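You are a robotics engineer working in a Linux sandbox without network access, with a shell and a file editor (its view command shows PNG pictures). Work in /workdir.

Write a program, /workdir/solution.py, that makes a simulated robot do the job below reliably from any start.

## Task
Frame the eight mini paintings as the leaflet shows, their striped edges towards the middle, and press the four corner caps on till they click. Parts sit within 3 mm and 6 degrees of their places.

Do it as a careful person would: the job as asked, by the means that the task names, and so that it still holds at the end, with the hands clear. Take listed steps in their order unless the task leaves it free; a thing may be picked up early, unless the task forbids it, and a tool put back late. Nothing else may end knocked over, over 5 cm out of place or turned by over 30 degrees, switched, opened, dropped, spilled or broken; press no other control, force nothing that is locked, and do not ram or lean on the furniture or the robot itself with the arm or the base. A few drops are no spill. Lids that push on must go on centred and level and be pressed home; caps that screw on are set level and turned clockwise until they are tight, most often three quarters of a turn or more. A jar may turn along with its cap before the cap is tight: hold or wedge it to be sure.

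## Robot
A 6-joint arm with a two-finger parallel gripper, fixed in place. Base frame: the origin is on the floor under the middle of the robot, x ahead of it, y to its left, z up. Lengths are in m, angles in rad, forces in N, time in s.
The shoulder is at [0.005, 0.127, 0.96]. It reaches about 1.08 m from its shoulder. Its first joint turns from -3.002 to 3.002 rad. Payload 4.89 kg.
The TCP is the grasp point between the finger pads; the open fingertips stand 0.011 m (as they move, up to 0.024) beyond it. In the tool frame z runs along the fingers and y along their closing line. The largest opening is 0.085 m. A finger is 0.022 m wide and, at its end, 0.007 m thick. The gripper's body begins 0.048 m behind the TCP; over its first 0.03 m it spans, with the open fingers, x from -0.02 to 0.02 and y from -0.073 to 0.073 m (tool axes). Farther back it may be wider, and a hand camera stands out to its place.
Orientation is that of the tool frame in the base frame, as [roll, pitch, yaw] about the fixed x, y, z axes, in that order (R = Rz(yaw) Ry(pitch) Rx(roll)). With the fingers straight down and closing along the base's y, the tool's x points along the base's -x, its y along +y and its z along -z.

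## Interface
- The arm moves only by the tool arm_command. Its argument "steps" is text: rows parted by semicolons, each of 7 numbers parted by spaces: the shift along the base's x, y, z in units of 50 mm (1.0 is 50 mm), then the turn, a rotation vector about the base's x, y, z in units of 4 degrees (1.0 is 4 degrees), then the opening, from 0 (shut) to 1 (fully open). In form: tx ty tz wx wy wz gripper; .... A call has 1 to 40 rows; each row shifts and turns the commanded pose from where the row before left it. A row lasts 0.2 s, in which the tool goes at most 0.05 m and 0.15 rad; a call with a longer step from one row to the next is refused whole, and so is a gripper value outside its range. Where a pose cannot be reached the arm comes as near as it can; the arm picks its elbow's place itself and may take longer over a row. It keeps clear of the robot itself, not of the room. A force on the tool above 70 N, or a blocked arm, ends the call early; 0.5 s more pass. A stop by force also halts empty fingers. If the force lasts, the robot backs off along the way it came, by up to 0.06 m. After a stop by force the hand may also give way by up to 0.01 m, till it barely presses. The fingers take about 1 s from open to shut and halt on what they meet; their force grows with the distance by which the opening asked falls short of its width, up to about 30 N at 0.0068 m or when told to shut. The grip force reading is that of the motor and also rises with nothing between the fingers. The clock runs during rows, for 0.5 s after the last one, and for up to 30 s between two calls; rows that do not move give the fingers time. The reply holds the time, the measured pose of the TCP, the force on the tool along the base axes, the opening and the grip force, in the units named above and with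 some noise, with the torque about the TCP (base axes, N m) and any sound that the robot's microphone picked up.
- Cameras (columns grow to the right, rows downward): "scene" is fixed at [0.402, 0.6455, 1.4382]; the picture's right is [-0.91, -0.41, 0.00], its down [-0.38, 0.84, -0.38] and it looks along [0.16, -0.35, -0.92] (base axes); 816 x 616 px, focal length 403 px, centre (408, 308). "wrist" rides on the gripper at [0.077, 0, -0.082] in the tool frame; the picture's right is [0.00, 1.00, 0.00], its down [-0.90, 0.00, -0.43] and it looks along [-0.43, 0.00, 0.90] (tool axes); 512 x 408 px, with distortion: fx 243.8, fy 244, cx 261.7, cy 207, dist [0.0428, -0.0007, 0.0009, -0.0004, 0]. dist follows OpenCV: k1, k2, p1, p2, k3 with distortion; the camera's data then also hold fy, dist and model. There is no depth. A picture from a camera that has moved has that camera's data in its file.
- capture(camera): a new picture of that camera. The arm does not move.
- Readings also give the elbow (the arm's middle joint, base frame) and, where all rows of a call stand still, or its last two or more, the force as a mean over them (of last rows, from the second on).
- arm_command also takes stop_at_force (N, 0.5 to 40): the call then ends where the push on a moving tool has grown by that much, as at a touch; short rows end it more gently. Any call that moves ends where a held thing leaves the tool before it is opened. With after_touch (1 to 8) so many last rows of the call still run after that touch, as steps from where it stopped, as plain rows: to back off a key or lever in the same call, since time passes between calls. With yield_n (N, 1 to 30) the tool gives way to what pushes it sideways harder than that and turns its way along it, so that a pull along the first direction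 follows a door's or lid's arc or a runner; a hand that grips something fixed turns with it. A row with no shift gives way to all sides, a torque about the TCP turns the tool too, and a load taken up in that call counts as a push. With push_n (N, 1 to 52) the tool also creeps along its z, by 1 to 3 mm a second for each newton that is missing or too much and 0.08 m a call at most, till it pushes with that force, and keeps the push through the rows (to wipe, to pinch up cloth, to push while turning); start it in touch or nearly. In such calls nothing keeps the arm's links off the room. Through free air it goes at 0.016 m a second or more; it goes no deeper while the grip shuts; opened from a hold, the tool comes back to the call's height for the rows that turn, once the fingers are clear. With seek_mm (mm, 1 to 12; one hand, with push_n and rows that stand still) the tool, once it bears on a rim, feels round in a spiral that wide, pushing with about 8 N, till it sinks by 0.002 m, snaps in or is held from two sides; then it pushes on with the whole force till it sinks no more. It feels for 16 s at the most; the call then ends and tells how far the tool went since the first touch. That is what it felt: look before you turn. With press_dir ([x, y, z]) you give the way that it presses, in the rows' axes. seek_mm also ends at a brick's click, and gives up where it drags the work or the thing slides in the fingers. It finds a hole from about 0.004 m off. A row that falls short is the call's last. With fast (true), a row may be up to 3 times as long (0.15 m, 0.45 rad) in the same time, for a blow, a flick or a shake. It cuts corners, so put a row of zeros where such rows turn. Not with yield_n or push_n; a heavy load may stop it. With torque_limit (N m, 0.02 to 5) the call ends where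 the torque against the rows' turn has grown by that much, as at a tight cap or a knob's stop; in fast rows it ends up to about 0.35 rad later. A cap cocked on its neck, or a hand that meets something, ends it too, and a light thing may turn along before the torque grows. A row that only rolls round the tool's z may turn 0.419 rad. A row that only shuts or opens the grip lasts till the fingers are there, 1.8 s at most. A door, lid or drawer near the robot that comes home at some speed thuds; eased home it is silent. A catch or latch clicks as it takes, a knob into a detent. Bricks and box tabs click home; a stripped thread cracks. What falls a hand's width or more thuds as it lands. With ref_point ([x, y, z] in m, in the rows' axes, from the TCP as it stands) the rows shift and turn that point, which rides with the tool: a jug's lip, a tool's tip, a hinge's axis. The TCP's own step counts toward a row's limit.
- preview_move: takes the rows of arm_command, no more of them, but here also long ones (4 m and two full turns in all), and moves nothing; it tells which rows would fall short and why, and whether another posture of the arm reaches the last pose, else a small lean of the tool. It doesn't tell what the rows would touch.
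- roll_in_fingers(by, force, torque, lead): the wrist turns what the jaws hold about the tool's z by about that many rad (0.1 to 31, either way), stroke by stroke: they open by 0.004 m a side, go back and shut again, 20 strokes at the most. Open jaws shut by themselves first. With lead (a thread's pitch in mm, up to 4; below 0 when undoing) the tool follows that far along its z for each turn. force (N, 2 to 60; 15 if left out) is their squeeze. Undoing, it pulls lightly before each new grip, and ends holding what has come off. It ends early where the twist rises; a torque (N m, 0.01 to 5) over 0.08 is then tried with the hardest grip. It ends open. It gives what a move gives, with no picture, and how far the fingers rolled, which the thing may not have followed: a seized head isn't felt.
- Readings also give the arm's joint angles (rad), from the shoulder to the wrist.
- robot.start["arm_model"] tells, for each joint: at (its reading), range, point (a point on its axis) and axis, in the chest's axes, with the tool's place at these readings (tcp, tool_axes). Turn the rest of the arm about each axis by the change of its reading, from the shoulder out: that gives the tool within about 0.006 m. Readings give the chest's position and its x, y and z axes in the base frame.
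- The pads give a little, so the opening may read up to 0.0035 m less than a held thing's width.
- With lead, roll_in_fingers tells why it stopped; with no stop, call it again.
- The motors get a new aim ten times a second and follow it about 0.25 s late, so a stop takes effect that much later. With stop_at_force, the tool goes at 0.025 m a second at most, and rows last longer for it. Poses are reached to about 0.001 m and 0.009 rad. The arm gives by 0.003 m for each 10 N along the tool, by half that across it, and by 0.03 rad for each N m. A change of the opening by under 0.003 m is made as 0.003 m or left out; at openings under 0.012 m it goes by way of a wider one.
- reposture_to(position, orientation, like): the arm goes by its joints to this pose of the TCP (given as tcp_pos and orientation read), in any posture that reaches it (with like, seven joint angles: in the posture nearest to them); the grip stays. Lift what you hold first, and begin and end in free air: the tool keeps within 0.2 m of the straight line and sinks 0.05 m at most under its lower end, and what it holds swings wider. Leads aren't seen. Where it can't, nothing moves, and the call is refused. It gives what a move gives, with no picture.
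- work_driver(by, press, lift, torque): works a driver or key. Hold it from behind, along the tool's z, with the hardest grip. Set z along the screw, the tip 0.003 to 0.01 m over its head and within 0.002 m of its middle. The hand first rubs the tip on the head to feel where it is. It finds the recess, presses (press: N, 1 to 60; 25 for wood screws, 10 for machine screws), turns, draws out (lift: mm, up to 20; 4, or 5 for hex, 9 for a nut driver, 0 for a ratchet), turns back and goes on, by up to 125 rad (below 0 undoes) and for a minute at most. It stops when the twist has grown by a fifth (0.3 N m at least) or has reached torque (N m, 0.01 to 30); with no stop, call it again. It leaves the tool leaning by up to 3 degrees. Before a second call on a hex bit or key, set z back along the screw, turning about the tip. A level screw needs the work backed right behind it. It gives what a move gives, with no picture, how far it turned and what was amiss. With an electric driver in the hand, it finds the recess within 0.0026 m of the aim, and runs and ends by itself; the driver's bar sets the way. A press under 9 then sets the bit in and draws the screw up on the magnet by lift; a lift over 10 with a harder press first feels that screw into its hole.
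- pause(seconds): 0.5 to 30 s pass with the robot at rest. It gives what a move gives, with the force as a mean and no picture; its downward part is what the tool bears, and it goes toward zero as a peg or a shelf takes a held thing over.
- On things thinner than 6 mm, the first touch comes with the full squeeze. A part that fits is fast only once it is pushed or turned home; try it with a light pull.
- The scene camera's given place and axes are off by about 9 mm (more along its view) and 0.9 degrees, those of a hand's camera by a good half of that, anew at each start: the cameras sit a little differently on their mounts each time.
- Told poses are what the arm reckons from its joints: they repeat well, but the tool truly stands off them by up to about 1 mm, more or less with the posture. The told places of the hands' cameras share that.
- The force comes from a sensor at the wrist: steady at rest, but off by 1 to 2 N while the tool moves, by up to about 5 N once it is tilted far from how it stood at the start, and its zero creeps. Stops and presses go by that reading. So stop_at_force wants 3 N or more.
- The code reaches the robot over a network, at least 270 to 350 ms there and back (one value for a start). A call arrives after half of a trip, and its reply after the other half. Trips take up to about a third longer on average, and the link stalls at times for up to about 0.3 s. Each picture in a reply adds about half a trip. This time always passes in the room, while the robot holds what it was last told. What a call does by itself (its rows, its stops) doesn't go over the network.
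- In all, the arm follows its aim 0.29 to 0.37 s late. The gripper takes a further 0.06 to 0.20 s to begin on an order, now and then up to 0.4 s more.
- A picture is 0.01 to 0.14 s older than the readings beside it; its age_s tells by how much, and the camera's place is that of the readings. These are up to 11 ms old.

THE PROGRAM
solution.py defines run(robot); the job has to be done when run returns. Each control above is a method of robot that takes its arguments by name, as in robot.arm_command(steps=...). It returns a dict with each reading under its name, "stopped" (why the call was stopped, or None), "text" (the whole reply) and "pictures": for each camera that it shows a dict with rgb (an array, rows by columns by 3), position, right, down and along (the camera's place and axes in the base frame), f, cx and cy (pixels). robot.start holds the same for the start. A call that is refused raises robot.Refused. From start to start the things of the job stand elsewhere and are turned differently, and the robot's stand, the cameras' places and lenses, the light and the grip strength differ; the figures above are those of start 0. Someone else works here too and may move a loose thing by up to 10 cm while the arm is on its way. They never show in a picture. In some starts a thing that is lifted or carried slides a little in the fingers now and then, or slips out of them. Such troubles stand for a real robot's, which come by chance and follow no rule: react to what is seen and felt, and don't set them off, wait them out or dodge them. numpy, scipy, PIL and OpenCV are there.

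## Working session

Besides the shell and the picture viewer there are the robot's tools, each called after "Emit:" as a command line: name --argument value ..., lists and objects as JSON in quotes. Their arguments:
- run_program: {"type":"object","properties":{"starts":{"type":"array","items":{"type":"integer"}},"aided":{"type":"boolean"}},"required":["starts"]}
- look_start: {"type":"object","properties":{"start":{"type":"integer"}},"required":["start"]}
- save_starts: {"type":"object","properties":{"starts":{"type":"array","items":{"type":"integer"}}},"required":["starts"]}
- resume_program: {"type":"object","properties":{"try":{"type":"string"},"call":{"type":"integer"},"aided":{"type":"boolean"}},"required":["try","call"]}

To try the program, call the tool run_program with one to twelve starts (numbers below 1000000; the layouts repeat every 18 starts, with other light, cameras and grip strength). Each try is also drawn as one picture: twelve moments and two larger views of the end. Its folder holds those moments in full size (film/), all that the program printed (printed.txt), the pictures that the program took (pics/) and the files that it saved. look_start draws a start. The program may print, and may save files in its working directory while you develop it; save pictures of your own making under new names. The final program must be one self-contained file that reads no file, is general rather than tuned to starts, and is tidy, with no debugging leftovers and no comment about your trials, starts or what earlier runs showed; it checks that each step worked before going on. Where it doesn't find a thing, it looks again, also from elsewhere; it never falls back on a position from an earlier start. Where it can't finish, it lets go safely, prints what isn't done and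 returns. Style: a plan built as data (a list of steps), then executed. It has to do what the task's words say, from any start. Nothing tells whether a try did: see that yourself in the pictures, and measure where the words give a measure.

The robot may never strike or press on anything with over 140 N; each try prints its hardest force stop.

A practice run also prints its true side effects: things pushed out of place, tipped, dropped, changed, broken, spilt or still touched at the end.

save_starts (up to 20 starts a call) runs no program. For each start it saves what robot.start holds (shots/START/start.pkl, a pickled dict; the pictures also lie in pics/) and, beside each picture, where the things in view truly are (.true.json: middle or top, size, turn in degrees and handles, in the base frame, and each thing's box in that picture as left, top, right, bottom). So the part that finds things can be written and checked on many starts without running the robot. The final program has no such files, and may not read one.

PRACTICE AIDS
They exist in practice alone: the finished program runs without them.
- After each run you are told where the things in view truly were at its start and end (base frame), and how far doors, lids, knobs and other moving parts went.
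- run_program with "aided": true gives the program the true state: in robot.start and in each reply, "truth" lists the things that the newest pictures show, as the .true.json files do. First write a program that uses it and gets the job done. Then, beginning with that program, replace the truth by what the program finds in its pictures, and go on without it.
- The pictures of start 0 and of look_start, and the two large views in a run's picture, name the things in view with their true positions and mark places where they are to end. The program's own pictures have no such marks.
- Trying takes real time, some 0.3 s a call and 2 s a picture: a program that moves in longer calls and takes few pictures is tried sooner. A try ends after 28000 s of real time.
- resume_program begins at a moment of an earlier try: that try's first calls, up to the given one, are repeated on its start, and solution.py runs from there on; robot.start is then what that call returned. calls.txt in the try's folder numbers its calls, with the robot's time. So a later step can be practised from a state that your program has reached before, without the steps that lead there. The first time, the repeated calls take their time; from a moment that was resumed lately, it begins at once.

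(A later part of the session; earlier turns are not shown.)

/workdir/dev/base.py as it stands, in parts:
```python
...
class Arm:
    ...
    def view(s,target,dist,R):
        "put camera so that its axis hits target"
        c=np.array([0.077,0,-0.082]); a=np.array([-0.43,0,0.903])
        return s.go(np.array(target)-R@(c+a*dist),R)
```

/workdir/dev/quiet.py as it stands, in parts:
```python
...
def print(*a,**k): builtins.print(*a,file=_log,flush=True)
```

View /workdir/tmp/a.png

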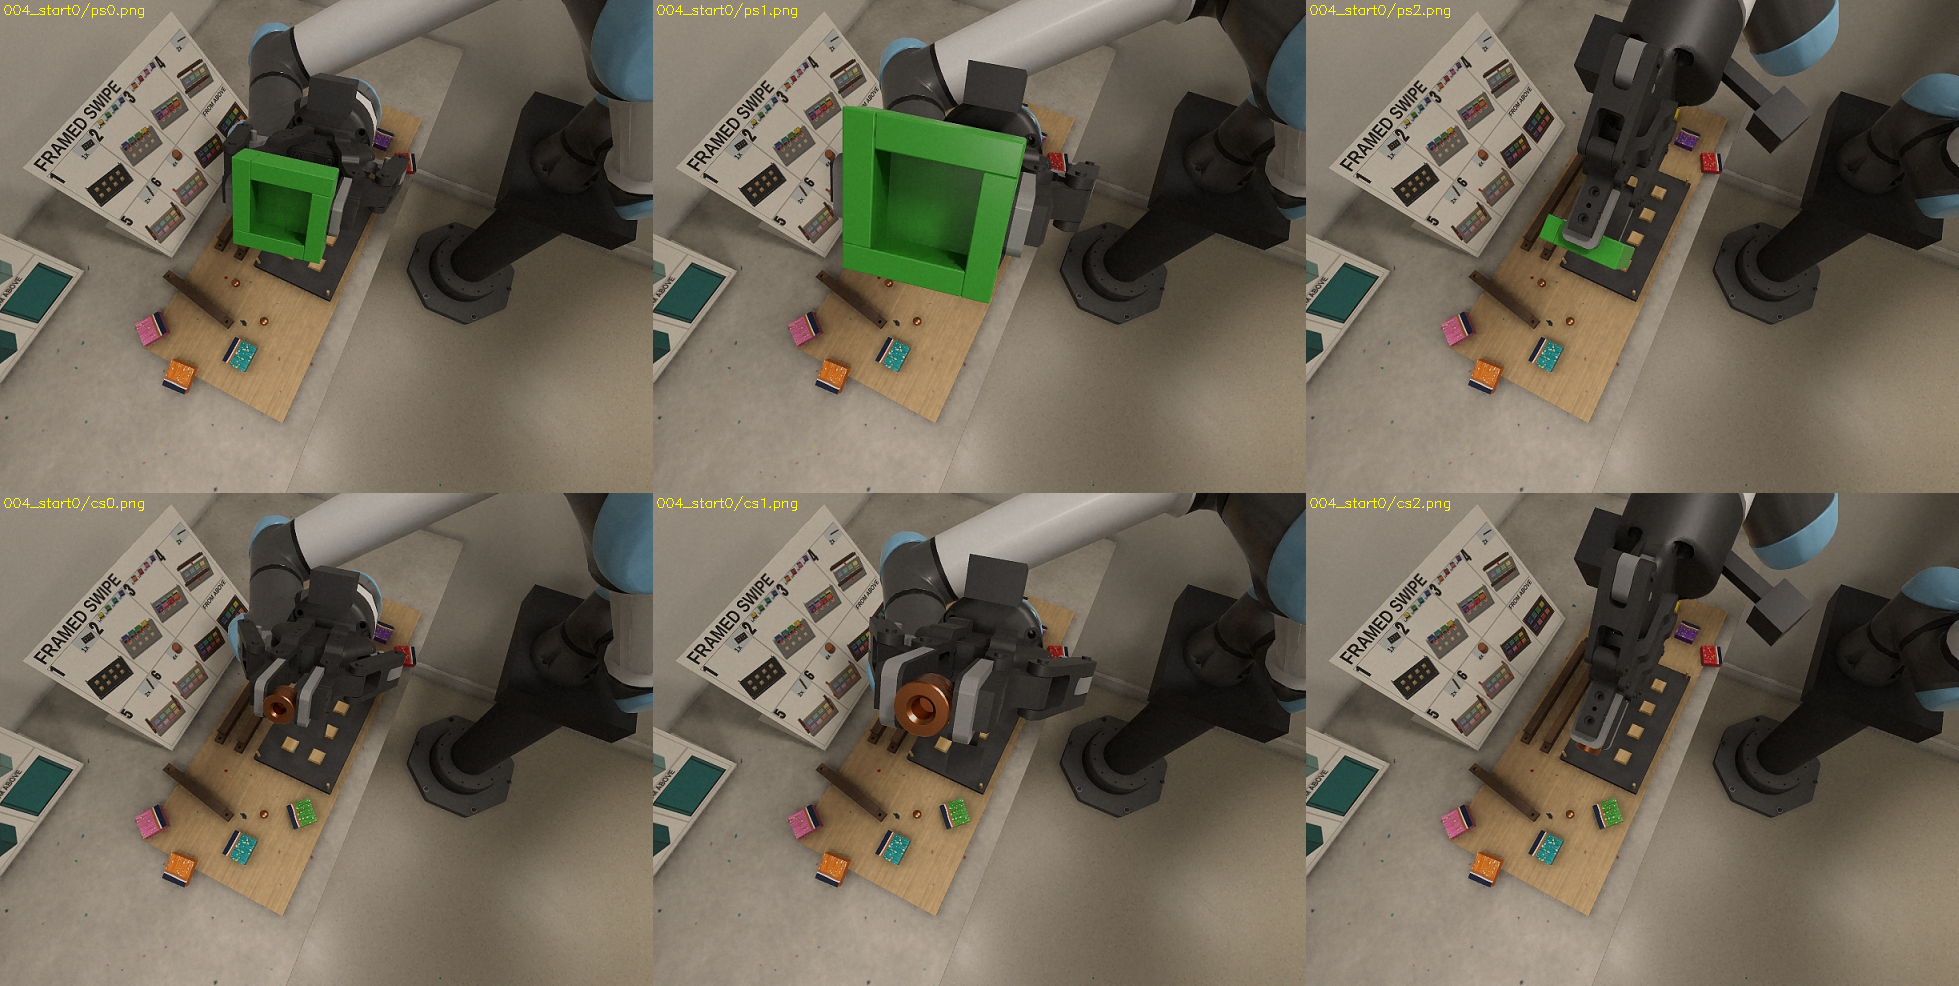

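```bash
cd /workdir; rm tmp/a.png; python3 - <<'E'
import pickle,glob,numpy as np,cv2
for s in range(18):
    M=[];P=[];th={}
    for f in glob.glob(f'/workdir/data/{s}/*.pkl'):
        if 'truth' in f: continue
        d=pickle.load(open(f,'rb'))
        C=np.column_stack([d['right'],d['down'],d['along']]); M.append(d['R'].T@C); P.append(d['R'].T@(d['position']-d['p']))
        for t in d['truth']: th[(t['name'],round(t['centre'][0],2),round(t['centre'][1],2))]=t
    if s<4: print(np.round(np.mean(M,0),5).tolist(),np.round(np.mean(P,0),5),np.round(np.std(P,0),5))
    print(s,len(th),[(t['name'][:9],t['centre'],t['yaw']) for t in th.values() if t['name'].split()[-1] not in('painting','rail','cap') and t['name']!='backing board'], [t['tilt'] for t in th.values() if 'cap' in t['name']])
a=cv2.imread('/workdir/runs/003_start0/p0.png')[130:300,0:170]; b=cv2.imread('/workdir/runs/003_start0/r0.png')[60:230,190:360]; c=cv2.imread('/workdir/runs/004_start0/g0.png')[20:190,60:230]; d=cv2.imread('/workdir/runs/004_start0/g3.png')[190:360,175:345]
cv2.imwrite('/workdir/tmp/a.png',cv2.resize(np.hstack([a,b,c,d]),None,fx=2.8,fy=2.8,interpolation=cv2.INTER_CUBIC))
E
```

```text
[[-0.00046, -0.90237, -0.43096], [1.0, -0.0002, -0.00068], [0.00053, -0.43096, 0.90237]] [ 0.07678 -0.00013 -0.08165] [0.00017 0.00023 0.00017]
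0 16 [] [0, 0, 0]
[[0.00099, -0.90291, -0.42982], [1.0, 0.00111, -2e-05], [0.00049, -0.42982, 0.90292]] [ 0.07674 -0.00011 -0.08167] [0.00017 0.0002  0.00018]
1 16 [] [0, 0, 0]
[[-0.00074, -0.90232, -0.43109], [1.00001, -0.00021, -0.00126], [0.00106, -0.43109, 0.90231]] [ 0.07684 -0.0001  -0.0817 ] [0.00018 0.00025 0.00016]
2 16 [] [0, 0, 180]
[[-0.00045, -0.9031, -0.42945], [1.0, -0.00055, 0.00011], [-0.00033, -0.42944, 0.9031]] [ 0.07677 -0.00012 -0.0817 ] [0.0002  0.00023 0.00016]
3 16 [] [0, 0, 0]
4 16 [] [0, 0, 0]
5 16 [] [180, 0, 0]
6 16 [] [88, 0, 0]
7 16 [] [0, 0, 0]
8 16 [] [0, 0, 0]
9 16 [] [91, 0, 0]
10 16 [] [0, 0, 0]
11 19 [('framing b', [0.685, 0.365, 0.744], -90.0), ('frame lea', [1.012, 0.433, 0.873], -98.0)] [0, 0, 0, 0]
12 16 [] [180, 0, 0]
13 16 [] [0, 180, 180]
14 16 [] [180, 0, 0]
15 16 [] [0, 0, 88]
16 16 [] [0, 0, 0]
17 16 [] [90, 0, 88]
```

View /workdir/tmp/a.png

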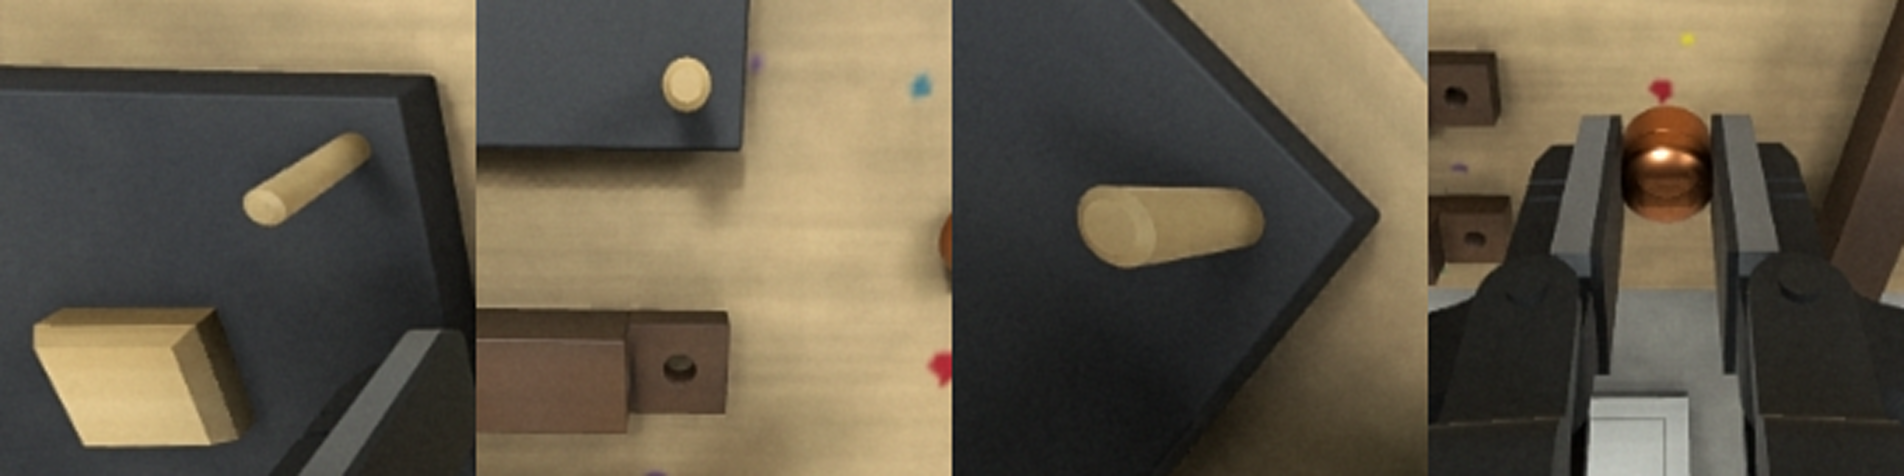

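```bash
cd /workdir; cat > dev/g0.py <<'E'
import pickle, numpy as np, cv2
from numpy.linalg import inv, norm
from scipy.spatial.transform import Rotation
from scipy.optimize import least_squares
def pose(R=np.eye(3), p=(0,0,0)):
    T=np.eye(4); T[:3,:3]=R; T[:3,3]=p; return T
def shift(x=0,y=0,z=0): return pose(p=(x,y,z))
def turn(axis,deg): return pose(Rotation.from_euler(axis,deg,degrees=True).as_matrix())
def apply(T,X): return np.asarray(X)@T[:3,:3].T+T[:3,3]
def nudge(v): return pose(cv2.Rodrigues(np.array(v[3:6],float))[0],v[:3])
class V:
    def __init__(s,f):
        d=pickle.load(open(f,'rb')); s.d=d
        C=np.column_stack([d['right'],d['down'],d['along']]); s.told=pose(Rotation.from_matrix(C).as_matrix(),d['position'])
        s.rgb=cv2.GaussianBlur(d['rgb'].astype(np.float32),(0,0),0.7); s.fix=np.eye(4)
        s.K=np.array([d['f'],d['fy'],d['cx'],d['cy'],*d['dist'][:4]])
        m=np.ones(s.rgb.shape[:2],np.uint8); m[:5]=0; m[:,:4]=0; m[:,-4:]=0
        cv2.fillPoly(m,[np.array([[0,310],[60,290],[125,225],[200,225],[200,290],[165,360],[350,360],[320,290],[320,225],[400,225],[460,290],[512,310],[512,408],[0,408]])],0); s.free=m
    def project(s,X,fix=None,dK=0):
        c=apply(inv(s.told@(s.fix if fix is None else fix)),X); x,y=c[...,0]/c[...,2],c[...,1]/c[...,2]
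        fx,fy,cx,cy,k1,k2,p1,p2=s.K+dK; r=x*x+y*y; g=1+k1*r+k2*r*r
        return np.stack([fx*(x*g+2*p1*x*y+p2*(r+2*x*x))+cx,fy*(y*g+p1*(r+2*y*y)+2*p2*x*y)+cy],-1)
def sample(img,uv):
    return cv2.remap(img,uv[...,0].astype(np.float32),uv[...,1].astype(np.float32),cv2.INTER_CUBIC,borderMode=cv2.BORDER_REPLICATE)
def hull_samples(v,X,step=4,trim=2):
    uv=v.project(X); h=cv2.convexHull(uv.astype(np.float32),returnPoints=False)[:,0]; out=[]
    for i,j in zip(h,np.roll(h,-1)):
        L=norm(uv[j]-uv[i]); n=int(round((L-2*trim)/step)) if trim else max(1,int(L/step))
        for t in (np.arange(min(n,100))+0.5)/max(min(n,100),1): out.append((i,j,(trim+t*(L-2*trim))/L))
    if not out: return np.zeros((0,len(X))),np.zeros((0,2))
    W=np.zeros((len(out),len(X))); D=np.zeros((len(out),3))
    for k,(i,j,t) in enumerate(out): W[k,i]=1-t; W[k,j]=t; D[k]=X[j]-X[i]
    a=v.project(W@X); d=v.project(W@X+D*1e-3)-a; n=np.stack([d[:,1],-d[:,0]],1); n/=norm(n,axis=1)[:,None]
    ok=(a[:,0]>0)&(a[:,0]<511)&(a[:,1]>0)&(a[:,1]<407); ok[ok]=v.free[a[ok,1].astype(int),a[ok,0].astype(int)]>0
    return W[ok],n[ok]
def find(v,uv,n,L,pol=0,thr=3):
    s=np.arange(-L-1,L+1.01,0.5); P=sample(v.rgb,uv[:,None]+s[None,:,None]*n[:,None])
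    G=P[:,2:]-P[:,:-2]; g=norm(G,axis=2) if pol==0 else np.maximum(-pol*G.sum(2)/1.7,0); s=s[1:-1]
    k=np.argmax(g[:,1:-1]*np.exp(-0.5*(s[1:-1]/L)**2),1)+1; r=np.arange(len(k)); a,b,c=g[r,k-1],g[r,k],g[r,k+1]
    ok=(b>=a)&(b>=c)&(b>thr); off=s[k]+0.25*(a-c)/np.minimum(a-2*b+c,-1e-6)
    return uv+off[:,None]*n,ok
def box(x,y,z0,z1): return np.array([[a*x/2,b*y/2,z] for z in (z0,z1) for a in(-1,1) for b in(-1,1)])
def ring(r,z,n=16): a=np.arange(n)*2*np.pi/n; return np.stack([r*np.cos(a),r*np.sin(a),np.full(n,z)],1)
E
cat > dev/fitgeo.py <<'E'
import sys; sys.path.insert(0,'/workdir/dev')
from g0 import *
names='px py s0 s1 h1 h2 th pr gx gy ph'.split()
g0=np.array([0.064,0.06,0.029,0.025,0.005,0.009,0.012,0.003,0.084,0.15,0.046])
def parts(g):
    px,py,s0,s1,h1,h2,th,pr,gx,gy,ph=g
    P=[np.vstack([box(s0,s0,th,th+h1),box(s1,s1,th+h2,0)[:4]])+[a*px,b*py,0] for a in(-.5,.5) for b in(-1.5,-.5,.5,1.5)]
    P.append(box(0.188,0.32,0,th))
    P+=[np.vstack([ring(pr,th),ring(pr,ph-0.0015),ring(pr-0.0008,ph)])+[a*gx,b*gy,0] for a in(-1,1) for b in(-1,1)]
    return P
for s in map(int,sys.argv[1:]):
    T=pickle.load(open(f'/workdir/data/{s}/truth.pkl','rb')); b=T[0]
    B0=shift(b['centre'][0],b['centre'][1],0.749)@turn('z',(b['yaw']+180)%180-90)
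    vs=[V(f'/workdir/data/{s}/k{i}.pkl') for i in range(7)]
    x=np.zeros(6+6+11+3+4)
    def un(x): return nudge(x[:6]),B0@nudge(x[6:12]),g0+x[12:23],x[23:26],np.r_[x[26:29][[0,0,1,2]],x[29],0,0,0]
    for L in (12,8,5,3,2,2):
        fix,B,g,bias,dK=un(x); obs=[]
        for v in vs:
            v.fix=fix
            for k,P in enumerate(parts(g)):
                if k>8 and L>3: continue
                X=apply(B,P); W,n=hull_samples(v,X,trim=0 if k>8 else 2,step=8 if k==8 else 4)
                if not len(W): continue
                f,ok=find(v,v.project(W@X,dK=dK),n,L,-1 if k==8 else 1,8 if k>8 else 5)
                obs.append((v,k,W[ok],n[ok],f[ok]))
        def res(x):
            fix,B,g,bias,dK=un(x); P=parts(g)
            return np.concatenate([((v.project(W@apply(B,P[k]),fix,dK)-f)*n).sum(1)+bias[1 if k==8 else 0] for v,k,W,n,f in obs]+[x[12:23]/(0.002 if L<6 else 0.0001),x[23:26],x[26:]*np.array([1,1,1,100])*(0.3 if L<4 else 100)])
        r=least_squares(res,x,loss='soft_l1' if L>3 else 'cauchy',f_scale=0.4,x_scale='jac',max_nfev=12); x=r.x
    fix,B,g,bias,dK=un(x)
    np.set_printoptions(precision=2,suppress=True,linewidth=200)
    print(s,'rms %.2f'%(1.48*np.median(abs(r.fun))),len(r.fun),'eye',x[:3]*1e3,np.degrees(x[3:6]),'B',x[6:9]*1e3,np.degrees(x[9:12]),'\n   g',g*1e3,'bias',bias[:2],'dK',x[26:29],round(x[29],4))
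E
cd dev; (python3 fitgeo.py 0 1 2 3 > /tmp/o1 & python3 fitgeo.py 4 5 9 10 > /tmp/o2; wait; cat /tmp/o1 /tmp/o2)
```

```text
0 rms 0.17 1784 eye [1.44 4.4  2.06] [ 0.04 -0.16  0.57] B [0.06 0.2  0.39] [-0.02 -0.02 -0.37] 
   g [ 66.02  66.04  30.72  25.2    6.22  11.07  17.7    3.41  84.18 150.32  35.82] bias [-0.54 -0.33] dK [ 0.98 -0.3   0.26] -0.0006
1 rms 0.16 1600 eye [ 2.61 -0.54 -5.26] [0.03 0.06 0.74] B [ 0.16  0.87 -0.52] [0.04 0.04 0.07] 
   g [ 65.91  66.    30.97  25.45   6.16  11.15  17.56   3.5   84.06 150.15  45.68] bias [-0.56 -0.46] dK [ 0.88 -0.42  0.75] -0.001
2 rms 0.24 1640 eye [-4.16 -0.62 -9.42] [ 0.29 -0.19 -0.61] B [-0.12 -0.16  1.05] [-0.04 -0.11 -0.18] 
   g [ 65.94  66.04  30.7   25.66   6.24  10.74  17.46   3.35  84.17 150.28  45.22] bias [-0.45 -0.3 ] dK [ 0.04 -0.68  0.23] -0.001
3 rms 0.21 1443 eye [ 0.21 -0.15  2.  ] [-0.39 -0.33 -0.21] B [-0.9  -0.08  0.36] [0.01 0.02 0.03] 
   g [ 66.07  66.06  30.97  25.71   6.    11.01  17.22   3.54  84.05 150.12  45.77] bias [-0.54 -0.47] dK [ 2.2  -0.38  1.38] -0.0007
4 rms 0.22 1732 eye [3.13 0.75 7.87] [-0.13 -0.05 -0.28] B [ 0.12 -0.7  -0.64] [-0.14 -0.03 -0.36] 
   g [ 65.88  65.9   30.6   25.86   6.46  10.57  17.74   3.42  83.99 150.03  45.61] bias [-0.46 -0.5 ] dK [ 1.42 -0.76  0.72] -0.0013
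5 rms 0.29 1186 eye [-2.86  7.32 -2.67] [-0.44 -0.23  0.15] B [-0.28  0.06 -4.22] [-0.03  0.02 -0.05] 
   g [ 65.87  66.24  30.71  31.63   5.25   5.22  30.36   3.45  83.89 149.94  47.54] bias [-0.42 -0.86] dK [ 3.13 -0.38  2.13] 0.0001
9 rms 0.18 1795 eye [-0.98  5.91 -3.14] [-0.2  -0.07  0.35] B [ 0.42  0.19 -0.01] [-0.06  0.02 -0.11] 
   g [ 66.06  66.06  30.59  25.96   6.05  10.29  17.98   3.33  84.15 150.34  37.4 ] bias [-0.41 -0.25] dK [ 0.5  -0.22  0.53] -0.0019
10 rms 0.19 1867 eye [-1.16 -0.15 -5.75] [-0.42  0.02 -0.21] B [-0.21 -0.01  0.2 ] [-0.01  0.09  0.1 ] 
   g [ 65.97  66.03  30.48  24.89   6.5   10.75  17.52   3.3   84.02 150.18  37.43] bias [-0.39 -0.29] dK [ 1.32 -0.46  0.57] -0.0006
```

```bash
cd /workdir/dev; sed -i 's/^g0=.*/g0=np.array([0.066,0.066,0.030,0.025,0.006,0.011,0.017,0.003,0.084,0.15,0.046])/; s/x\[23:26\],x\[26:\]\*/x[23:26]*100,x[26:]*/' fitgeo.py; cat >> fitgeo.py <<'E'
    if s==0:
        ims=[]
        for f,(y,x0) in (('003_start0/p0',(130,0)),('003_start0/b0',(170,130)),('004_start0/g0',(20,60)),('004_start0/g2',(100,20))):
            v=V(f'/workdir/runs/{f}.pkl'); im=cv2.resize(v.d['rgb'][y:y+170,x0:x0+170,::-1].copy(),None,fx=3,fy=3,interpolation=cv2.INTER_CUBIC)
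            for P in parts(g):
                for u in v.project(apply(B,P),fix,dK): cv2.circle(im,tuple(np.round((u-[x0,y]+0.5)*3-0.5).astype(int).clip(-9999,9999).tolist()),1,(0,0,255),-1)
            ims.append(im)
        cv2.imwrite('/workdir/tmp/a.png',np.hstack(ims))
E
(python3 fitgeo.py 0 1 2 3 > /tmp/o1 & python3 fitgeo.py 4 5 9 10 > /tmp/o2; wait; cat /tmp/o1 /tmp/o2)
```

```text
0 rms 0.20 1870 eye [1.42 4.55 1.78] [-0.05 -0.17  0.58] B [0.05 0.18 0.2 ] [-0.03 -0.04 -0.39] 
   g [ 66.1   66.1   29.92  25.31   5.58  10.09  18.13   3.05  84.13 150.43  43.48] bias [-0.  -0.4] dK [ 1.18 -0.32  0.79] -0.0015
1 rms 0.19 1708 eye [ 2.56 -0.43 -5.26] [-0.04  0.08  0.72] B [ 0.19  0.83 -0.6 ] [0.04 0.04 0.1 ] 
   g [ 66.04  66.15  30.08  24.86   5.52  10.55  17.86   3.14  84.14 150.29  45.2 ] bias [-0.   -0.46] dK [ 0.57 -0.42  1.15] -0.0014
2 rms 0.25 1518 eye [-3.78 -0.49 -9.47] [ 0.26 -0.27 -0.57] B [-0.12  0.08  1.09] [-0.15 -0.1  -0.26] 
   g [ 67.95  66.84  27.46  23.96   7.32   9.75  17.43   3.06  84.09 150.38  43.09] bias [-0.   -0.39] dK [ 0.4  -0.72  0.56] -0.0021
3 rms 0.21 1538 eye [ 0.09 -0.03  2.09] [-0.41 -0.32 -0.23] B [-0.9  -0.06  0.4 ] [0.   0.01 0.04] 
   g [ 66.13  66.12  30.09  25.24   5.43  10.43  17.46   3.14  84.07 150.39  42.49] bias [-0.   -0.53] dK [ 1.92 -0.51  1.52] -0.0013
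4 rms 0.20 1761 eye [3.09 0.76 7.57] [-0.21 -0.04 -0.3 ] B [ 0.11 -0.72 -0.96] [-0.13 -0.01 -0.34] 
   g [ 66.    65.95  30.02  25.8    5.58   9.9   18.26   3.09  84.05 150.18  45.27] bias [-0.   -0.55] dK [ 1.65 -0.77  1.08] -0.0021
5 rms 0.22 1414 eye [-3.04  3.72  6.16] [-0.32 -0.18  0.12] B [-0.27  0.03  1.09] [ 0.01 -0.06 -0.  ] 
   g [ 65.78  65.95  29.95  25.26   5.96  10.47  17.05   3.03  83.91 150.17  43.37] bias [-0.   -0.67] dK [ 1.33 -0.39  1.21] -0.0024
9 rms 0.29 1665 eye [-0.82  9.1  -8.93] [-0.16 -0.08  0.3 ] B [ 0.38  0.47 -2.43] [-0.21 -0.06 -0.09] 
   g [ 67.61  66.79  26.95  28.32   6.     6.    27.15   2.89  84.05 150.33  45.88] bias [-0.   -0.29] dK [ 0.3  -0.14  0.62] -0.0021
10 rms 0.22 1966 eye [-0.93 -0.11 -5.67] [-0.36 -0.01 -0.23] B [-0.23  0.03  0.51] [-0.04  0.04  0.1 ] 
   g [ 65.69  65.98  23.04  30.24  11.39   6.22  17.33   3.04  83.92 150.21  37.16] bias [-0.   -0.34] dK [ 1.35 -0.44  0.23] -0.0011
```

View /workdir/tmp/a.png

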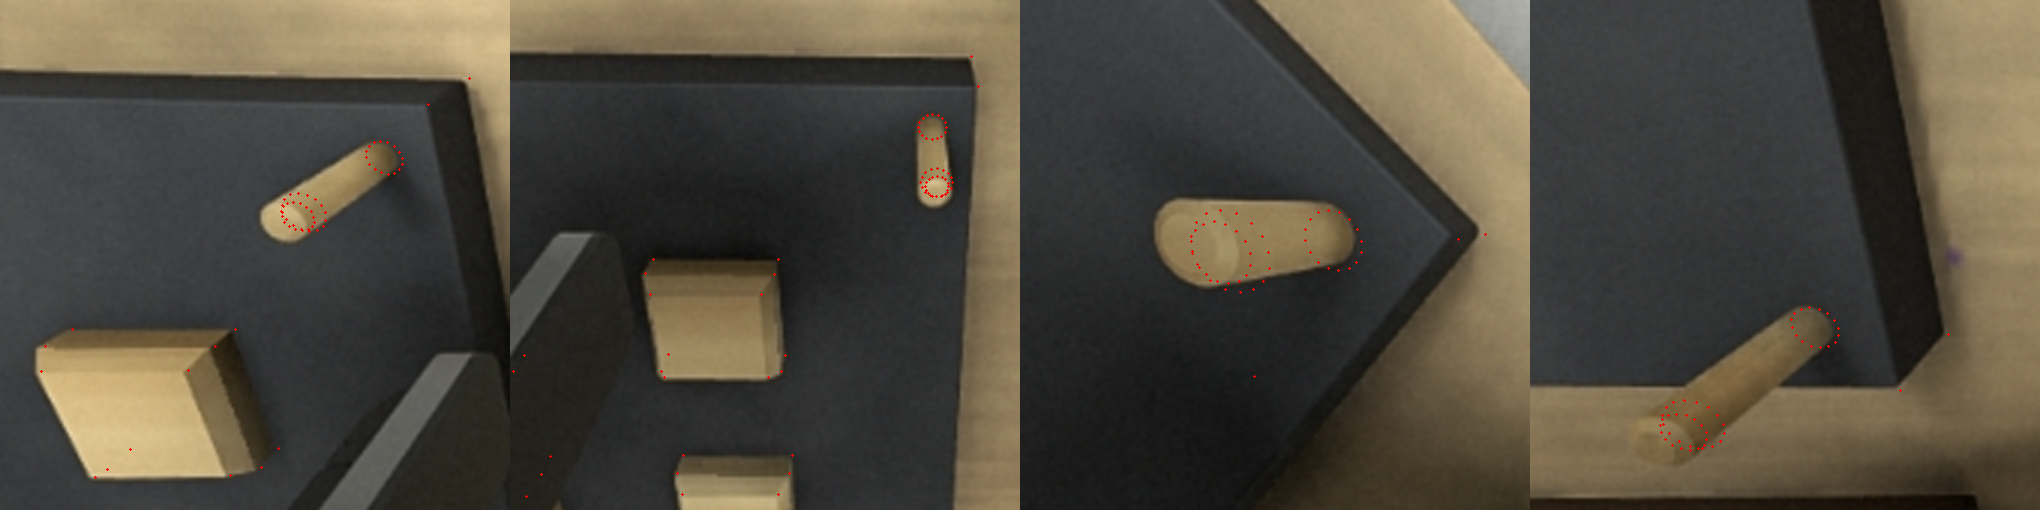

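```bash
cd /workdir; mkdir -p src; cat > src/10_geometry.py <<'E'
"""Frames eight mini paintings: paintings on the pads, rails on the pegs, caps pressed on.

Poses are 4 x 4 matrices in the base frame. Lengths are in metres, angles in degrees.
"""
from dataclasses import dataclass, field
from functools import cached_property
from itertools import product

import cv2
import numpy as np
from numpy.linalg import inv, norm
from scipy.spatial.transform import Rotation

MM = 0.001
UP = np.array([0.0, 0.0, 1.0])


class Trouble(Exception):
    """A step did not work out; the message says why."""


# ---------------------------------------------------------------- geometry

def pose(axes=np.eye(3), place=(0, 0, 0)):
    matrix = np.eye(4)
    matrix[:3, :3], matrix[:3, 3] = axes, place
    return matrix


def shift(x=0.0, y=0.0, z=0.0):
    return pose(place=(x, y, z))


def nudge(step):
    """The pose for a shift and a rotation vector (rad), six numbers in all."""
    return pose(cv2.Rodrigues(np.array(step[3:6], float))[0], step[:3])


def as_step(matrix):
    return np.r_[matrix[:3, 3], Rotation.from_matrix(matrix[:3, :3]).as_rotvec()]


def turn(axis, degrees):
    step = np.zeros(6)
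    step[3 + "xyz".index(axis)] = np.radians(degrees)
    return nudge(step)


def apply(matrix, points):
    return np.asarray(points) @ matrix[:3, :3].T + matrix[:3, 3]


def unit(vector):
    return vector / np.maximum(norm(vector, axis=-1, keepdims=True), 1e-12)


def heading(vector):
    return np.degrees(np.arctan2(vector[1], vector[0]))


def angle_between(a, b):
    return np.degrees(np.arccos(np.clip(unit(a) @ unit(b), -1, 1)))


def wrap(degrees, period=360):
    return (degrees + period / 2) % period - period / 2


def level(place, yaw):
    return shift(*place) @ turn("z", yaw)


def box(xs, ys, zs):
    """Corners of a box whose limits are given in millimetres."""
    return np.array(list(product(xs, ys, zs)), float) * MM


def rings(profile, count=16):
    """Corners of a round body from (radius, height) pairs in millimetres."""
    angles = np.arange(count) * 2 * np.pi / count
    return np.array([(r * np.cos(a), r * np.sin(a), z) for r, z in profile for a in angles]) * MM
E
cat > src/30_view.py <<'E'


# ---------------------------------------------------------------- pictures

@dataclass
class Eye:
    """What is known of a camera beyond its own data."""
    fix: np.ndarray = field(default_factory=lambda: np.eye(4))
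    mount: np.ndarray = None
    zoom: float = 1.0
    balance: np.ndarray = field(default_factory=lambda: np.ones(3, np.float32))


def sample(image, pixels, mode=cv2.INTER_LINEAR):
    grid = np.clip(pixels, -9, 9999).astype(np.float32).reshape(-1, pixels.shape[-2], 2)
    values = cv2.remap(image, grid, None, mode, borderMode=cv2.BORDER_REPLICATE)
    return values.reshape(pixels.shape[:-1] + image.shape[2:])


class View:
    """One picture with its camera."""

    def __init__(self, picture, eye, opening=None):
        axes = np.column_stack([picture["right"], picture["down"], picture["along"]])
        self.told = pose(Rotation.from_matrix(axes).as_matrix(), picture["position"])
        self.eye, self.opening = eye, opening
        self.rgb = cv2.GaussianBlur(np.asarray(picture["rgb"], np.float32), (0, 0), 0.7)
        self.shape = self.rgb.shape[:2]
        self.focal = np.array([picture["f"], picture.get("fy", picture["f"])])
        self.centre = np.array([picture["cx"], picture["cy"]]) - 0.5
        self.lens = np.array(picture.get("dist", np.zeros(5)), float)

    @property
    def camera(self):
        return self.told @ self.eye.fix

    @property
    def tool(self):
        return self.told @ inv(self.eye.mount)

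    def distort(self, x, y):
        k1, k2, p1, p2, k3 = self.lens
        r = np.minimum(x * x + y * y, 6.0)
        gain = 1 + r * (k1 + r * (k2 + r * k3))
        return np.stack([x * gain + 2 * p1 * x * y + p2 * (r + 2 * x * x),
                         y * gain + 2 * p2 * x * y + p1 * (r + 2 * y * y)], -1)

    def project(self, points):
        camera = self.camera
        local = (np.asarray(points) - camera[:3, 3]) @ camera[:3, :3]
        depth = np.maximum(local[..., 2], 0.01)
        flat = self.distort(local[..., 0] / depth, local[..., 1] / depth)
        return flat * self.focal * self.eye.zoom + self.centre

    def rays(self, pixels):
        goal = (np.asarray(pixels, float) - self.centre) / (self.focal * self.eye.zoom)
        flat = goal.copy()
        for _ in range(8):
            flat += goal - self.distort(flat[..., 0], flat[..., 1])
        return np.concatenate([flat, np.ones_like(flat[..., :1])], -1) @ self.camera[:3, :3].T

    def ground(self, pixels, height):
        """Where the pixels' rays meet a level plane."""
        rays, origin = self.rays(pixels), self.camera[:3, 3]
        return origin + rays * (height - origin[2]) / np.minimum(rays[..., 2:], -0.05)

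    def cover(self, solids, grow=0):
        """Mask of the pixels that these convex solids cover."""
        mask = np.zeros(self.shape, np.uint8)
        for corners in solids:
            pixels = np.round(np.clip(self.project(corners), -4000, 4000) * 16).astype(np.int32)
            cv2.fillConvexPoly(mask, cv2.convexHull(pixels), 1, shift=4)
        if grow:
            kernel = np.ones((2 * abs(grow) + 1,) * 2, np.uint8)
            mask = (cv2.dilate if grow > 0 else cv2.erode)(mask, kernel)
        return mask

    def open_area(self, margin):
        """Mask of the pixels that the hand does not hide."""
        mask = np.zeros(self.shape, np.uint8)
        mask[5:-3, 3:-3] = 1
        if self.opening is not None:
            tool = self.tool
            mask[self.cover([apply(tool, s) for s in hand_outline(self.opening)], margin) > 0] = 0
        return mask

    @cached_property
    def clear(self):
        return self.open_area(2)


# ---------------------------------------------------------------- fitting outlines

@dataclass
class Edges:
    """Points on a model's edges, their normals in a picture and where the picture has them."""
    view: View
    points: np.ndarray
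    normals: np.ndarray
    found: np.ndarray = None

    def only(self, keep):
        return Edges(self.view, self.points[keep], self.normals[keep],
                     None if self.found is None else self.found[keep])

    def misses(self, at):
        return ((self.view.project(apply(at, self.points)) - self.found) * self.normals).sum(1)


def along_lines(view, at, starts, ends, spacing):
    """Edge points on model lines; the normals point to the left of each line in the picture."""
    a, b = view.project(apply(at, starts)), view.project(apply(at, ends))
    lengths = np.minimum(norm(b - a, axis=1), 800) + 1e-9
    total = np.cumsum(lengths)
    marks = np.arange(min(spacing, total[-1]) / 2, total[-1], spacing)
    line = np.searchsorted(total, marks)
    ways = (ends - starts)[line]
    points = ends[line] - ways * ((total[line] - marks) / lengths[line])[:, None]
    tangents = unit(view.project(apply(at, points + ways * 1e-3)) - view.project(apply(at, points)))
    return Edges(view, points, tangents[:, ::-1] * [1, -1])


def outline(view, at, solids, spacing=3.0):
    """Edge points on the outline of convex solids that together make one thing."""
    hulls = []
    for corners in solids:
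        pixels = view.project(apply(at, corners)).astype(np.float32)
        order = cv2.convexHull(pixels, returnPoints=False)[:, 0]
        hulls.append((corners[order], pixels[order]))
    pieces = []
    for corners, own in hulls:
        edges = along_lines(view, at, corners, np.roll(corners, -1, 0), spacing)
        beside = view.project(apply(at, edges.points)) + edges.normals
        keep = np.ones(len(beside), bool)
        for _, other in hulls:
            if other is not own:
                side = (np.roll(other, -1, 0) - other)[:, ::-1] * [1, -1]
                keep &= (((beside[:, None] - other) * side).sum(2) > 0).any(1)
        pieces.append(edges.only(keep))
    return joined(pieces)


def joined(pieces):
    return Edges(pieces[0].view, np.vstack([e.points for e in pieces]),
                 np.vstack([e.normals for e in pieces]))


def within(edges, at, mask):
    if not len(edges.points):
        return edges
    return edges.only(sample(mask, edges.view.project(apply(at, edges.points)), cv2.INTER_NEAREST) > 0)


def search(edges, at, image, reach, least):
    """Finds each edge along its normal: a fall in a grey image, any change in a colour one."""
    if not len(edges.points):
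        return Edges(edges.view, edges.points, edges.normals, np.zeros((0, 2)))
    pixels = edges.view.project(apply(at, edges.points))
    offsets = np.arange(-reach - 1, reach + 1.01, 0.5)
    lines = pixels[:, None] + offsets[:, None] * edges.normals[:, None]
    aside = edges.normals[:, None, ::-1] * [1, -1]
    profile = sum(sample(image, lines + k * aside, cv2.INTER_CUBIC) for k in (-1, 0, 1)) / 3
    fall = profile[:, :-2] - profile[:, 2:]
    fall = norm(fall, axis=2) if fall.ndim == 3 else fall
    before, here, after = fall[:, :-2], fall[:, 1:-1], fall[:, 2:]
    offsets = offsets[2:-2]
    merit = here * ((here >= before) & (here >= after) & (here > least))
    best = np.argmax(merit * np.exp(-0.5 * (offsets / reach) ** 2), 1)
    pick = np.arange(len(best)), best
    bend = np.minimum(before[pick] - 2 * here[pick] + after[pick], -1e-9)
    offset = offsets[best] + 0.25 * (before[pick] - after[pick]) / bend
    found = pixels + offset[:, None] * edges.normals
    return Edges(edges.view, edges.points, edges.normals, found).only(merit[pick] > 0)


def minimise(misses, start, spread, scale, rounds=3):
    """Robust Gauss-Newton steps; spread is how far each unknown may lie from zero."""
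    x, spread = np.array(start, float), np.array(spread, float)
    free = np.flatnonzero(spread)
    for _ in range(rounds):
        base = misses(x)
        slopes = np.column_stack([(misses(x + 1e-5 * np.eye(len(x))[k]) - base) / 1e-5 for k in free])
        step = np.zeros(len(free))
        for _ in range(4):
            weighted = slopes.T / (1 + ((base + slopes @ step) / scale) ** 2)
            step = -np.linalg.solve(weighted @ slopes + np.diag(spread[free] ** -2.0),
                                    weighted @ base + x[free] / spread[free] ** 2)
        x[free] += step
    return x


def fit(find_edges, guess, spread, reaches):
    """Moves a pose till the edges that find_edges(pose, reach) gives lie on the model."""
    x = np.zeros(6)
    for reach in reaches:
        seen = find_edges(guess @ nudge(x), reach)

        def misses(step):
            at = guess @ nudge(step)
            return np.concatenate([edges.misses(at) for edges in seen])

        x = minimise(misses, x, spread, 0.1 + reach / 4, 2)
    return guess @ nudge(x)
E
cat > src/20_hand.py <<'E'


# ---------------------------------------------------------------- the hand's shape

WIDEST = 0.085


def tip_depth(opening):
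    """How far the fingertips stand beyond the TCP."""
    return np.interp(opening, np.linspace(0, WIDEST, 6), [24.0, 24.2, 23.2, 20.6, 16.9, 10.8]) * MM


def hand_outline(opening):
    """Convex solids, in the tool frame, that cover what the wrist camera sees of the hand."""
    half, tip = opening / 2 / MM, tip_depth(opening) / MM
    knuckle = box((-20, 20), (half + 3, half + 30), (tip - 62, tip - 46))
    finger = [box((-11, 11), (half, half + 7.5), (tip - 38, tip)),
              np.vstack([box((-8, 8), (half + 4, half + 14), (tip - 5,)),
                         box((-14, 14), (half, half + 24), (tip - 50, tip - 38))]),
              np.vstack([knuckle, box((-20, 20), (8, 73), (-90, -66))])]
    return finger + [s * [1, -1, 1] for s in finger] + [box((-30, 32), (-38, 38), (-85, -60))]
E
cat > dev/lib.py <<'E'
import glob,pickle,sys,time,os
for _f in sorted(glob.glob('/workdir/src/*.py')): exec(compile(open(_f).read(),_f,'exec'))
np.set_printoptions(precision=2,suppress=True,linewidth=200)
def load(f,eye):
    d=pickle.load(open(f,'rb')); v=View(d,eye,d.get('w')); v.d=d; v.name=f
    if eye.mount is None: eye.mount=inv(pose(d['R'],d['p']))@v.told
    return v
def mont(ims,cols,out='/workdir/tmp/a.png'):
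    h=max(i.shape[0] for i in ims); w=max(i.shape[1] for i in ims)
    ims=[cv2.copyMakeBorder(np.ascontiguousarray(i),0,h-i.shape[0],0,w-i.shape[1],0) for i in ims]
    while len(ims)%cols: ims.append(ims[0]*0)
    cv2.imwrite(out,np.vstack([np.hstack(ims[i:i+cols]) for i in range(0,len(ims),cols)]))
def bgr(v): return np.ascontiguousarray(v.d['rgb'][:,:,::-1])
E
cat > tmp/t.py <<'E'
exec(open('/workdir/dev/lib.py').read())
ims=[]
e=Eye(nudge([1.42e-3,4.5e-3,1.9e-3,0,-0.003,0.01]))
e9=Eye(nudge([-1e-3,5.9e-3,-3.1e-3,-0.0035,-0.001,0.006]))
e2=Eye(nudge([-4e-3,-.6e-3,-9.4e-3,0.005,-0.0035,-0.0105]))
for f,ey in (('runs/003_start0/r1',e),('runs/004_start0/g1',e),('runs/004_start0/g3',e),('runs/003_start0/a2',e),('data/9/o3',e9),('data/2/o3',e2)):
    v=load('/workdir/'+f+'.pkl',ey); im=(255*(bgr(v)/255)**0.6).astype(np.uint8)
    cs,_=cv2.findContours(v.open_area(0),cv2.RETR_LIST,cv2.CHAIN_APPROX_NONE); cv2.drawContours(im,cs,-1,(0,0,255),1); ims.append(im[180:])
mont(ims,3)
E
python3 tmp/t.py
```

```text
(no output)
```

View /workdir/tmp/a.png

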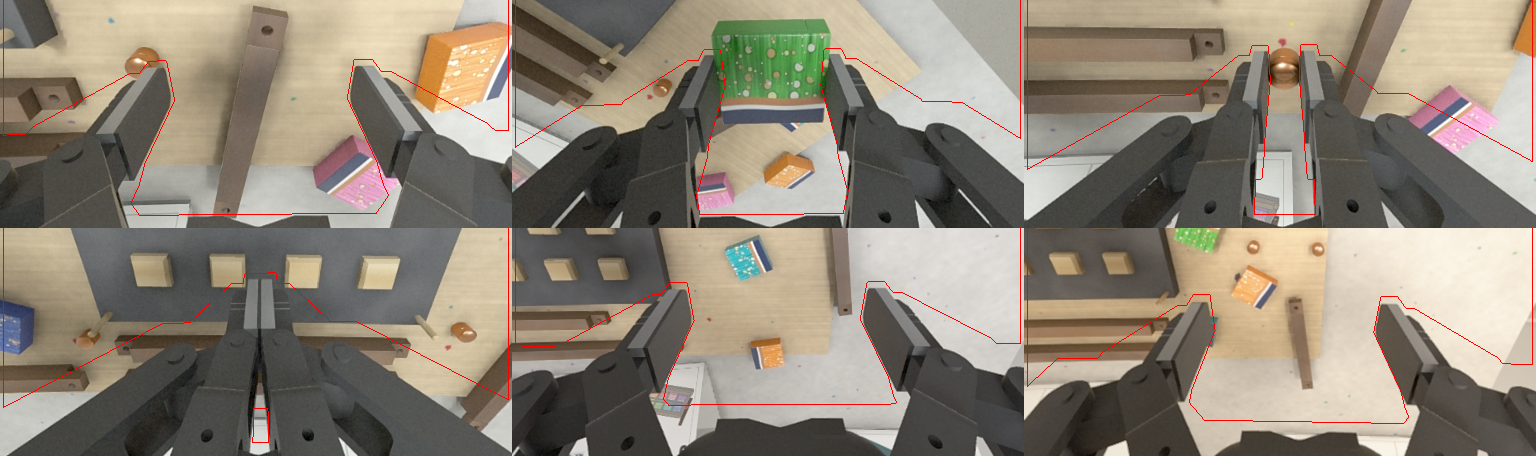

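```bash
cd /workdir; python3 - <<'E'
import re
s=open('src/20_hand.py').read()
s=s.replace("box((-20, 20), (half + 3, half + 30), (tip - 62, tip - 46))","box((-17, 17), (half + 3, half + 24), (tip - 64, tip - 50))")
s=s.replace("box((-14, 14), (half, half + 24), (tip - 50, tip - 38))","box((-13, 13), (half + 1, half + 21), (tip - 52, tip - 40))")
s=s.replace("box((-20, 20), (8, 73), (-90, -66))","box((-18, 18), (14, 66), (-90, -72))").replace("(-85, -60))]","(-85, -64))]")
open('src/20_hand.py','w').write(s)
E
cat > src/40_board.py <<'E'


# ---------------------------------------------------------------- the backing board
# Its frame lies in the middle of its underside, x away from the robot and y to the left.

MAT_HEIGHT = 0.749
MAT_THICKNESS = 0.009
BOARD_TOP, PEG_TOP = 0.018, 0.046
PITCH = 0.066
PEG_X, PEG_Y = 0.084, 0.150
PAD_PLACES = [(row * PITCH, column * PITCH, 0) for row in (0.5, -0.5) for column in (1.5, 0.5, -0.5, -1.5)]
PEG_PLACES = [(a * PEG_X, b * PEG_Y, 0) for a in (1, -1) for b in (1, -1)]
PLATE = box((-94, 94), (-160, 160), (0, 18))
PADS = [np.vstack([box((-15, 15), (-15, 15), (18, 24)), box((-12.7, 12.7), (-12.7, 12.7), (28.2,))]) + p
        for p in PAD_PLACES]
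PEGS = [rings([(3, 18), (3, 44.5), (2.3, 46)]) + p for p in PEG_PLACES]


def from_above(view, image, xs, ys, height):
    """The image laid onto a level grid (rows along x), and where that shows anything."""
    grid = np.stack(np.meshgrid(xs, ys, [height], indexing="ij"), -1)[:, :, 0]
    pixels = view.project(grid)
    return sample(image, pixels), sample(view.clear, pixels, cv2.INTER_NEAREST) > 0


def spot_board(view, height):
    """The board's rough pose from its pattern of light pads on black, and how well that matches."""
    cell = 0.004
    xs, ys = np.arange(0.1, 1.15, cell), np.arange(-0.6, 1.1, cell)
    red, shown = from_above(view, view.rgb[..., 0].copy(), xs, ys, height + 0.025)
    red = np.where(shown, red, np.median(red[shown]) * 0.6 if shown.any() else 0).astype(np.float32)
    span = np.arange(-42, 43) * cell
    grid = np.stack(np.meshgrid(span, span, indexing="ij"), -1)
    best = 0.0, np.eye(4)
    for yaw in range(-90, 90, 3):
        local = grid @ turn("z", yaw)[:2, :2]
        inside = (abs(local) < [0.086, 0.152]).all(2)
        pads = (abs(local[:, :, None] - np.array(PAD_PLACES)[:, :2]) < 0.015).all(3).any(2)
        pattern = (pads - pads[inside].mean()) * inside
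        mean, square = (cv2.filter2D(a, -1, (inside / inside.sum()).astype(np.float32)) for a in (red, red * red))
        scatter = np.sqrt(np.maximum(square - mean * mean, 60) * inside.sum())
        match = cv2.filter2D(red, -1, (pattern / norm(pattern)).astype(np.float32)) / scatter
        i, j = np.unravel_index(match.argmax(), match.shape)
        if match[i, j] > best[0]:
            best = match[i, j], level((xs[i], ys[j], height), yaw)
    return best


def board_edges(view, at, reach, mask):
    red = view.rgb[..., 0].copy()
    light = PADS + (PEGS if reach < 4 else [])
    pads = joined([outline(view, at, [solid]) for solid in light])
    rim = outline(view, at, [PLATE * [0.997, 0.998, 1]], 10.0)
    return [search(within(pads, at, mask), at, red, reach, 5),
            search(within(rim, at, mask), at, -red, reach, 5)]


def calibrate(views, guess):
    """Finds the wrist camera's true seat together with the board's pose."""
    eye = views[0].eye
    seen = []
    for view in views:
        match, at = spot_board(view, guess[2, 3])
        if match < 0.5 or norm(at[:3, 3] - guess[:3, 3]) > 0.04:
            at = guess
        mask = view.open_area(25)
        at = fit(lambda p, reach: board_edges(view, p, reach, mask), at, [0.02] * 3 + [0.03] * 3, (10, 8, 5, 3))
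        seen += board_edges(view, at, 2, mask)

    def misses(x):
        eye.fix, eye.zoom = nudge(x[:6]), 1 + x[12]
        at = guess @ nudge(x[6:12])
        return np.concatenate([edges.misses(at) for edges in seen])

    spread = [0.02] * 3 + [0.03] * 3 + [0.1] * 3 + [0.0002, 0.0002, 0.2, 0.001]
    x = minimise(misses, np.zeros(13), spread, 20.0)
    x = minimise(misses, x, spread, 0.5)
    left = misses(x)
    return guess @ nudge(x[6:12]), np.mean(abs(left) < 1.0)
E
cat > tmp/t.py <<'E'
exec(open('/workdir/dev/lib.py').read())
for s in map(int,sys.argv[1:]):
    t0=time.time()
    st=pickle.load(open(f'/workdir/shots/{s}/start.pkl','rb')); b=pickle.load(open(f'/workdir/data/{s}/truth.pkl','rb'))[0]
    m,g=spot_board(View(st['pictures']['scene'],Eye()),MAT_HEIGHT)
    e=Eye(); vs=[load(f'/workdir/data/{s}/k{i}.pkl',e) for i in range(7)]
    e.mount=e.mount@nudge(np.mean([as_step(inv(e.mount)@inv(pose(v.d['R'],v.d['p']))@v.told) for v in vs],0))
    m1,g1=spot_board(vs[0],MAT_HEIGHT); m2,_=spot_board(load(f'/workdir/data/{s}/o3.pkl',e),MAT_HEIGHT)
    B,q=calibrate(vs,g1); x=as_step(e.fix)
    print(s,'%.2f %.2f %.2f'%(m,m1,m2),(g[:2,3]-b['centre'][:2])*1e3,'q %.2f'%q,x[:3]*1e3,np.degrees(x[3:]),'%.4f'%e.zoom,(B[:3,3]-[*b['centre'][:2],0.749])*1e3,'%.1f'%wrap(heading(B[:,0])-b['yaw']-90,180),'%.1fs'%(time.time()-t0))
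    pickle.dump((e.fix,e.mount,e.zoom,B),open(f'/workdir/data/cal{s}.pk','wb'))
E
export OMP_NUM_THREADS=1 OPENBLAS_NUM_THREADS=1; python3 tmp/t.py 0 1 2 3 4 5 6 7 8 > /tmp/o1 & python3 tmp/t.py 9 10 11 12 13 14 15 16 17 > /tmp/o2; wait; cat /tmp/o1 /tmp/o2
```

```text
0 0.88 0.90 0.47 [ 17. -14.] q 0.93 [1.29 4.25 2.99] [ 0.16 -0.17  0.58] 0.9995 [0.05 0.19 0.25] -0.4 11.5s
1 0.86 0.88 0.47 [10. -5.] q 0.92 [ 2.74 -0.58 -4.43] [0.25 0.02 0.75] 0.9987 [ 0.17  0.83 -0.54] 0.0 11.5s
2 0.90 0.86 0.41 [ -2. -21.] q 0.93 [-4.19 -0.63 -9.02] [ 0.44 -0.15 -0.61] 0.9988 [-0.14 -0.17  0.67] -0.2 11.9s
3 0.88 0.90 0.42 [-2.  1.] q 0.91 [ 0.14 -0.21  3.69] [-0.06 -0.34 -0.22] 0.9993 [-0.9  -0.05  0.18] 0.0 11.9s
4 0.90 0.87 0.38 [-2. -8.] q 0.94 [3.08 0.41 8.92] [ 0.04  0.01 -0.27] 0.9995 [ 0.13 -0.75 -0.82] -0.3 11.7s
5 0.89 0.86 0.39 [ -8. -17.] q 0.92 [-2.97  3.43  6.89] [-0.06 -0.23  0.13] 0.9991 [-0.21 -0.    0.41] -0.0 11.9s
6 0.90 0.86 0.46 [-4.  8.] q 0.95 [5.16 1.64 5.59] [0.61 0.16 0.08] 1.0003 [-0.27 -0.18  0.64] 0.5 11.9s
7 0.85 0.86 0.33 [  1. -20.] q 0.96 [ 2.05  2.51 13.18] [-0.41  0.44 -0.32] 0.9992 [ 0.69  0.36 -0.17] -0.1 11.7s
8 0.88 0.90 0.37 [ 2. -2.] q 0.93 [-3.55  0.91 -1.03] [ 0.46 -0.   -0.59] 0.9992 [0.17 0.21 0.96] -0.3 11.9s
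9 0.87 0.90 0.47 [1. 3.] q 0.94 [-1.24  5.57 -2.35] [-0.06 -0.06  0.38] 0.9990 [0.39 0.17 0.  ] -0.1 11.3s
10 0.86 0.88 0.34 [-16.   9.] q 0.95 [-1.18 -0.61 -4.5 ] [-0.31  0.02 -0.22] 0.9994 [-0.19 -0.01 -0.13] 0.1 11.2s
11 0.87 0.91 0.38 [ 23. -17.] q 0.94 [ 2.79 -3.99  0.06] [-0.3  -0.46  0.46] 0.9998 [ 0.2  -0.94  0.42] -0.1 11.4s
12 0.85 0.87 0.43 [3. 2.] q 0.92 [-4.13 -1.18  3.01] [-0.62  0.27  0.24] 0.9991 [0.25 0.34 0.47] -0.5 11.2s
13 0.85 0.91 0.41 [-10.  11.] q 0.93 [-2.85  0.78  3.99] [ 0.18  0.26 -0.14] 0.9988 [-0.2   0.28 -0.51] -0.1 11.4s
14 0.88 0.91 0.40 [ 6. 21.] q 0.93 [ 2.1  -1.52  5.66] [-0.23 -0.02  0.21] 0.9992 [ 0.12 -0.04 -0.4 ] -0.1 11.4s
15 0.94 0.88 0.40 [-13.  -8.] q 0.94 [-1.82  0.89  0.44] [-0.26  0.08  0.35] 0.9996 [-0.14 -0.14  0.03] 0.1 11.8s
16 0.75 0.92 0.40 [-20.  19.] q 0.93 [1.79 0.52 1.44] [-0.28 -0.27  0.34] 0.9993 [-1.14  0.26 -0.36] 0.1 11.5s
17 0.78 0.90 0.41 [9. 7.] q 0.93 [ 3.34 -1.46 -0.06] [ 0.51  0.61 -0.3 ] 0.9995 [-0.4   0.68  0.08] 0.1 11.8s
```

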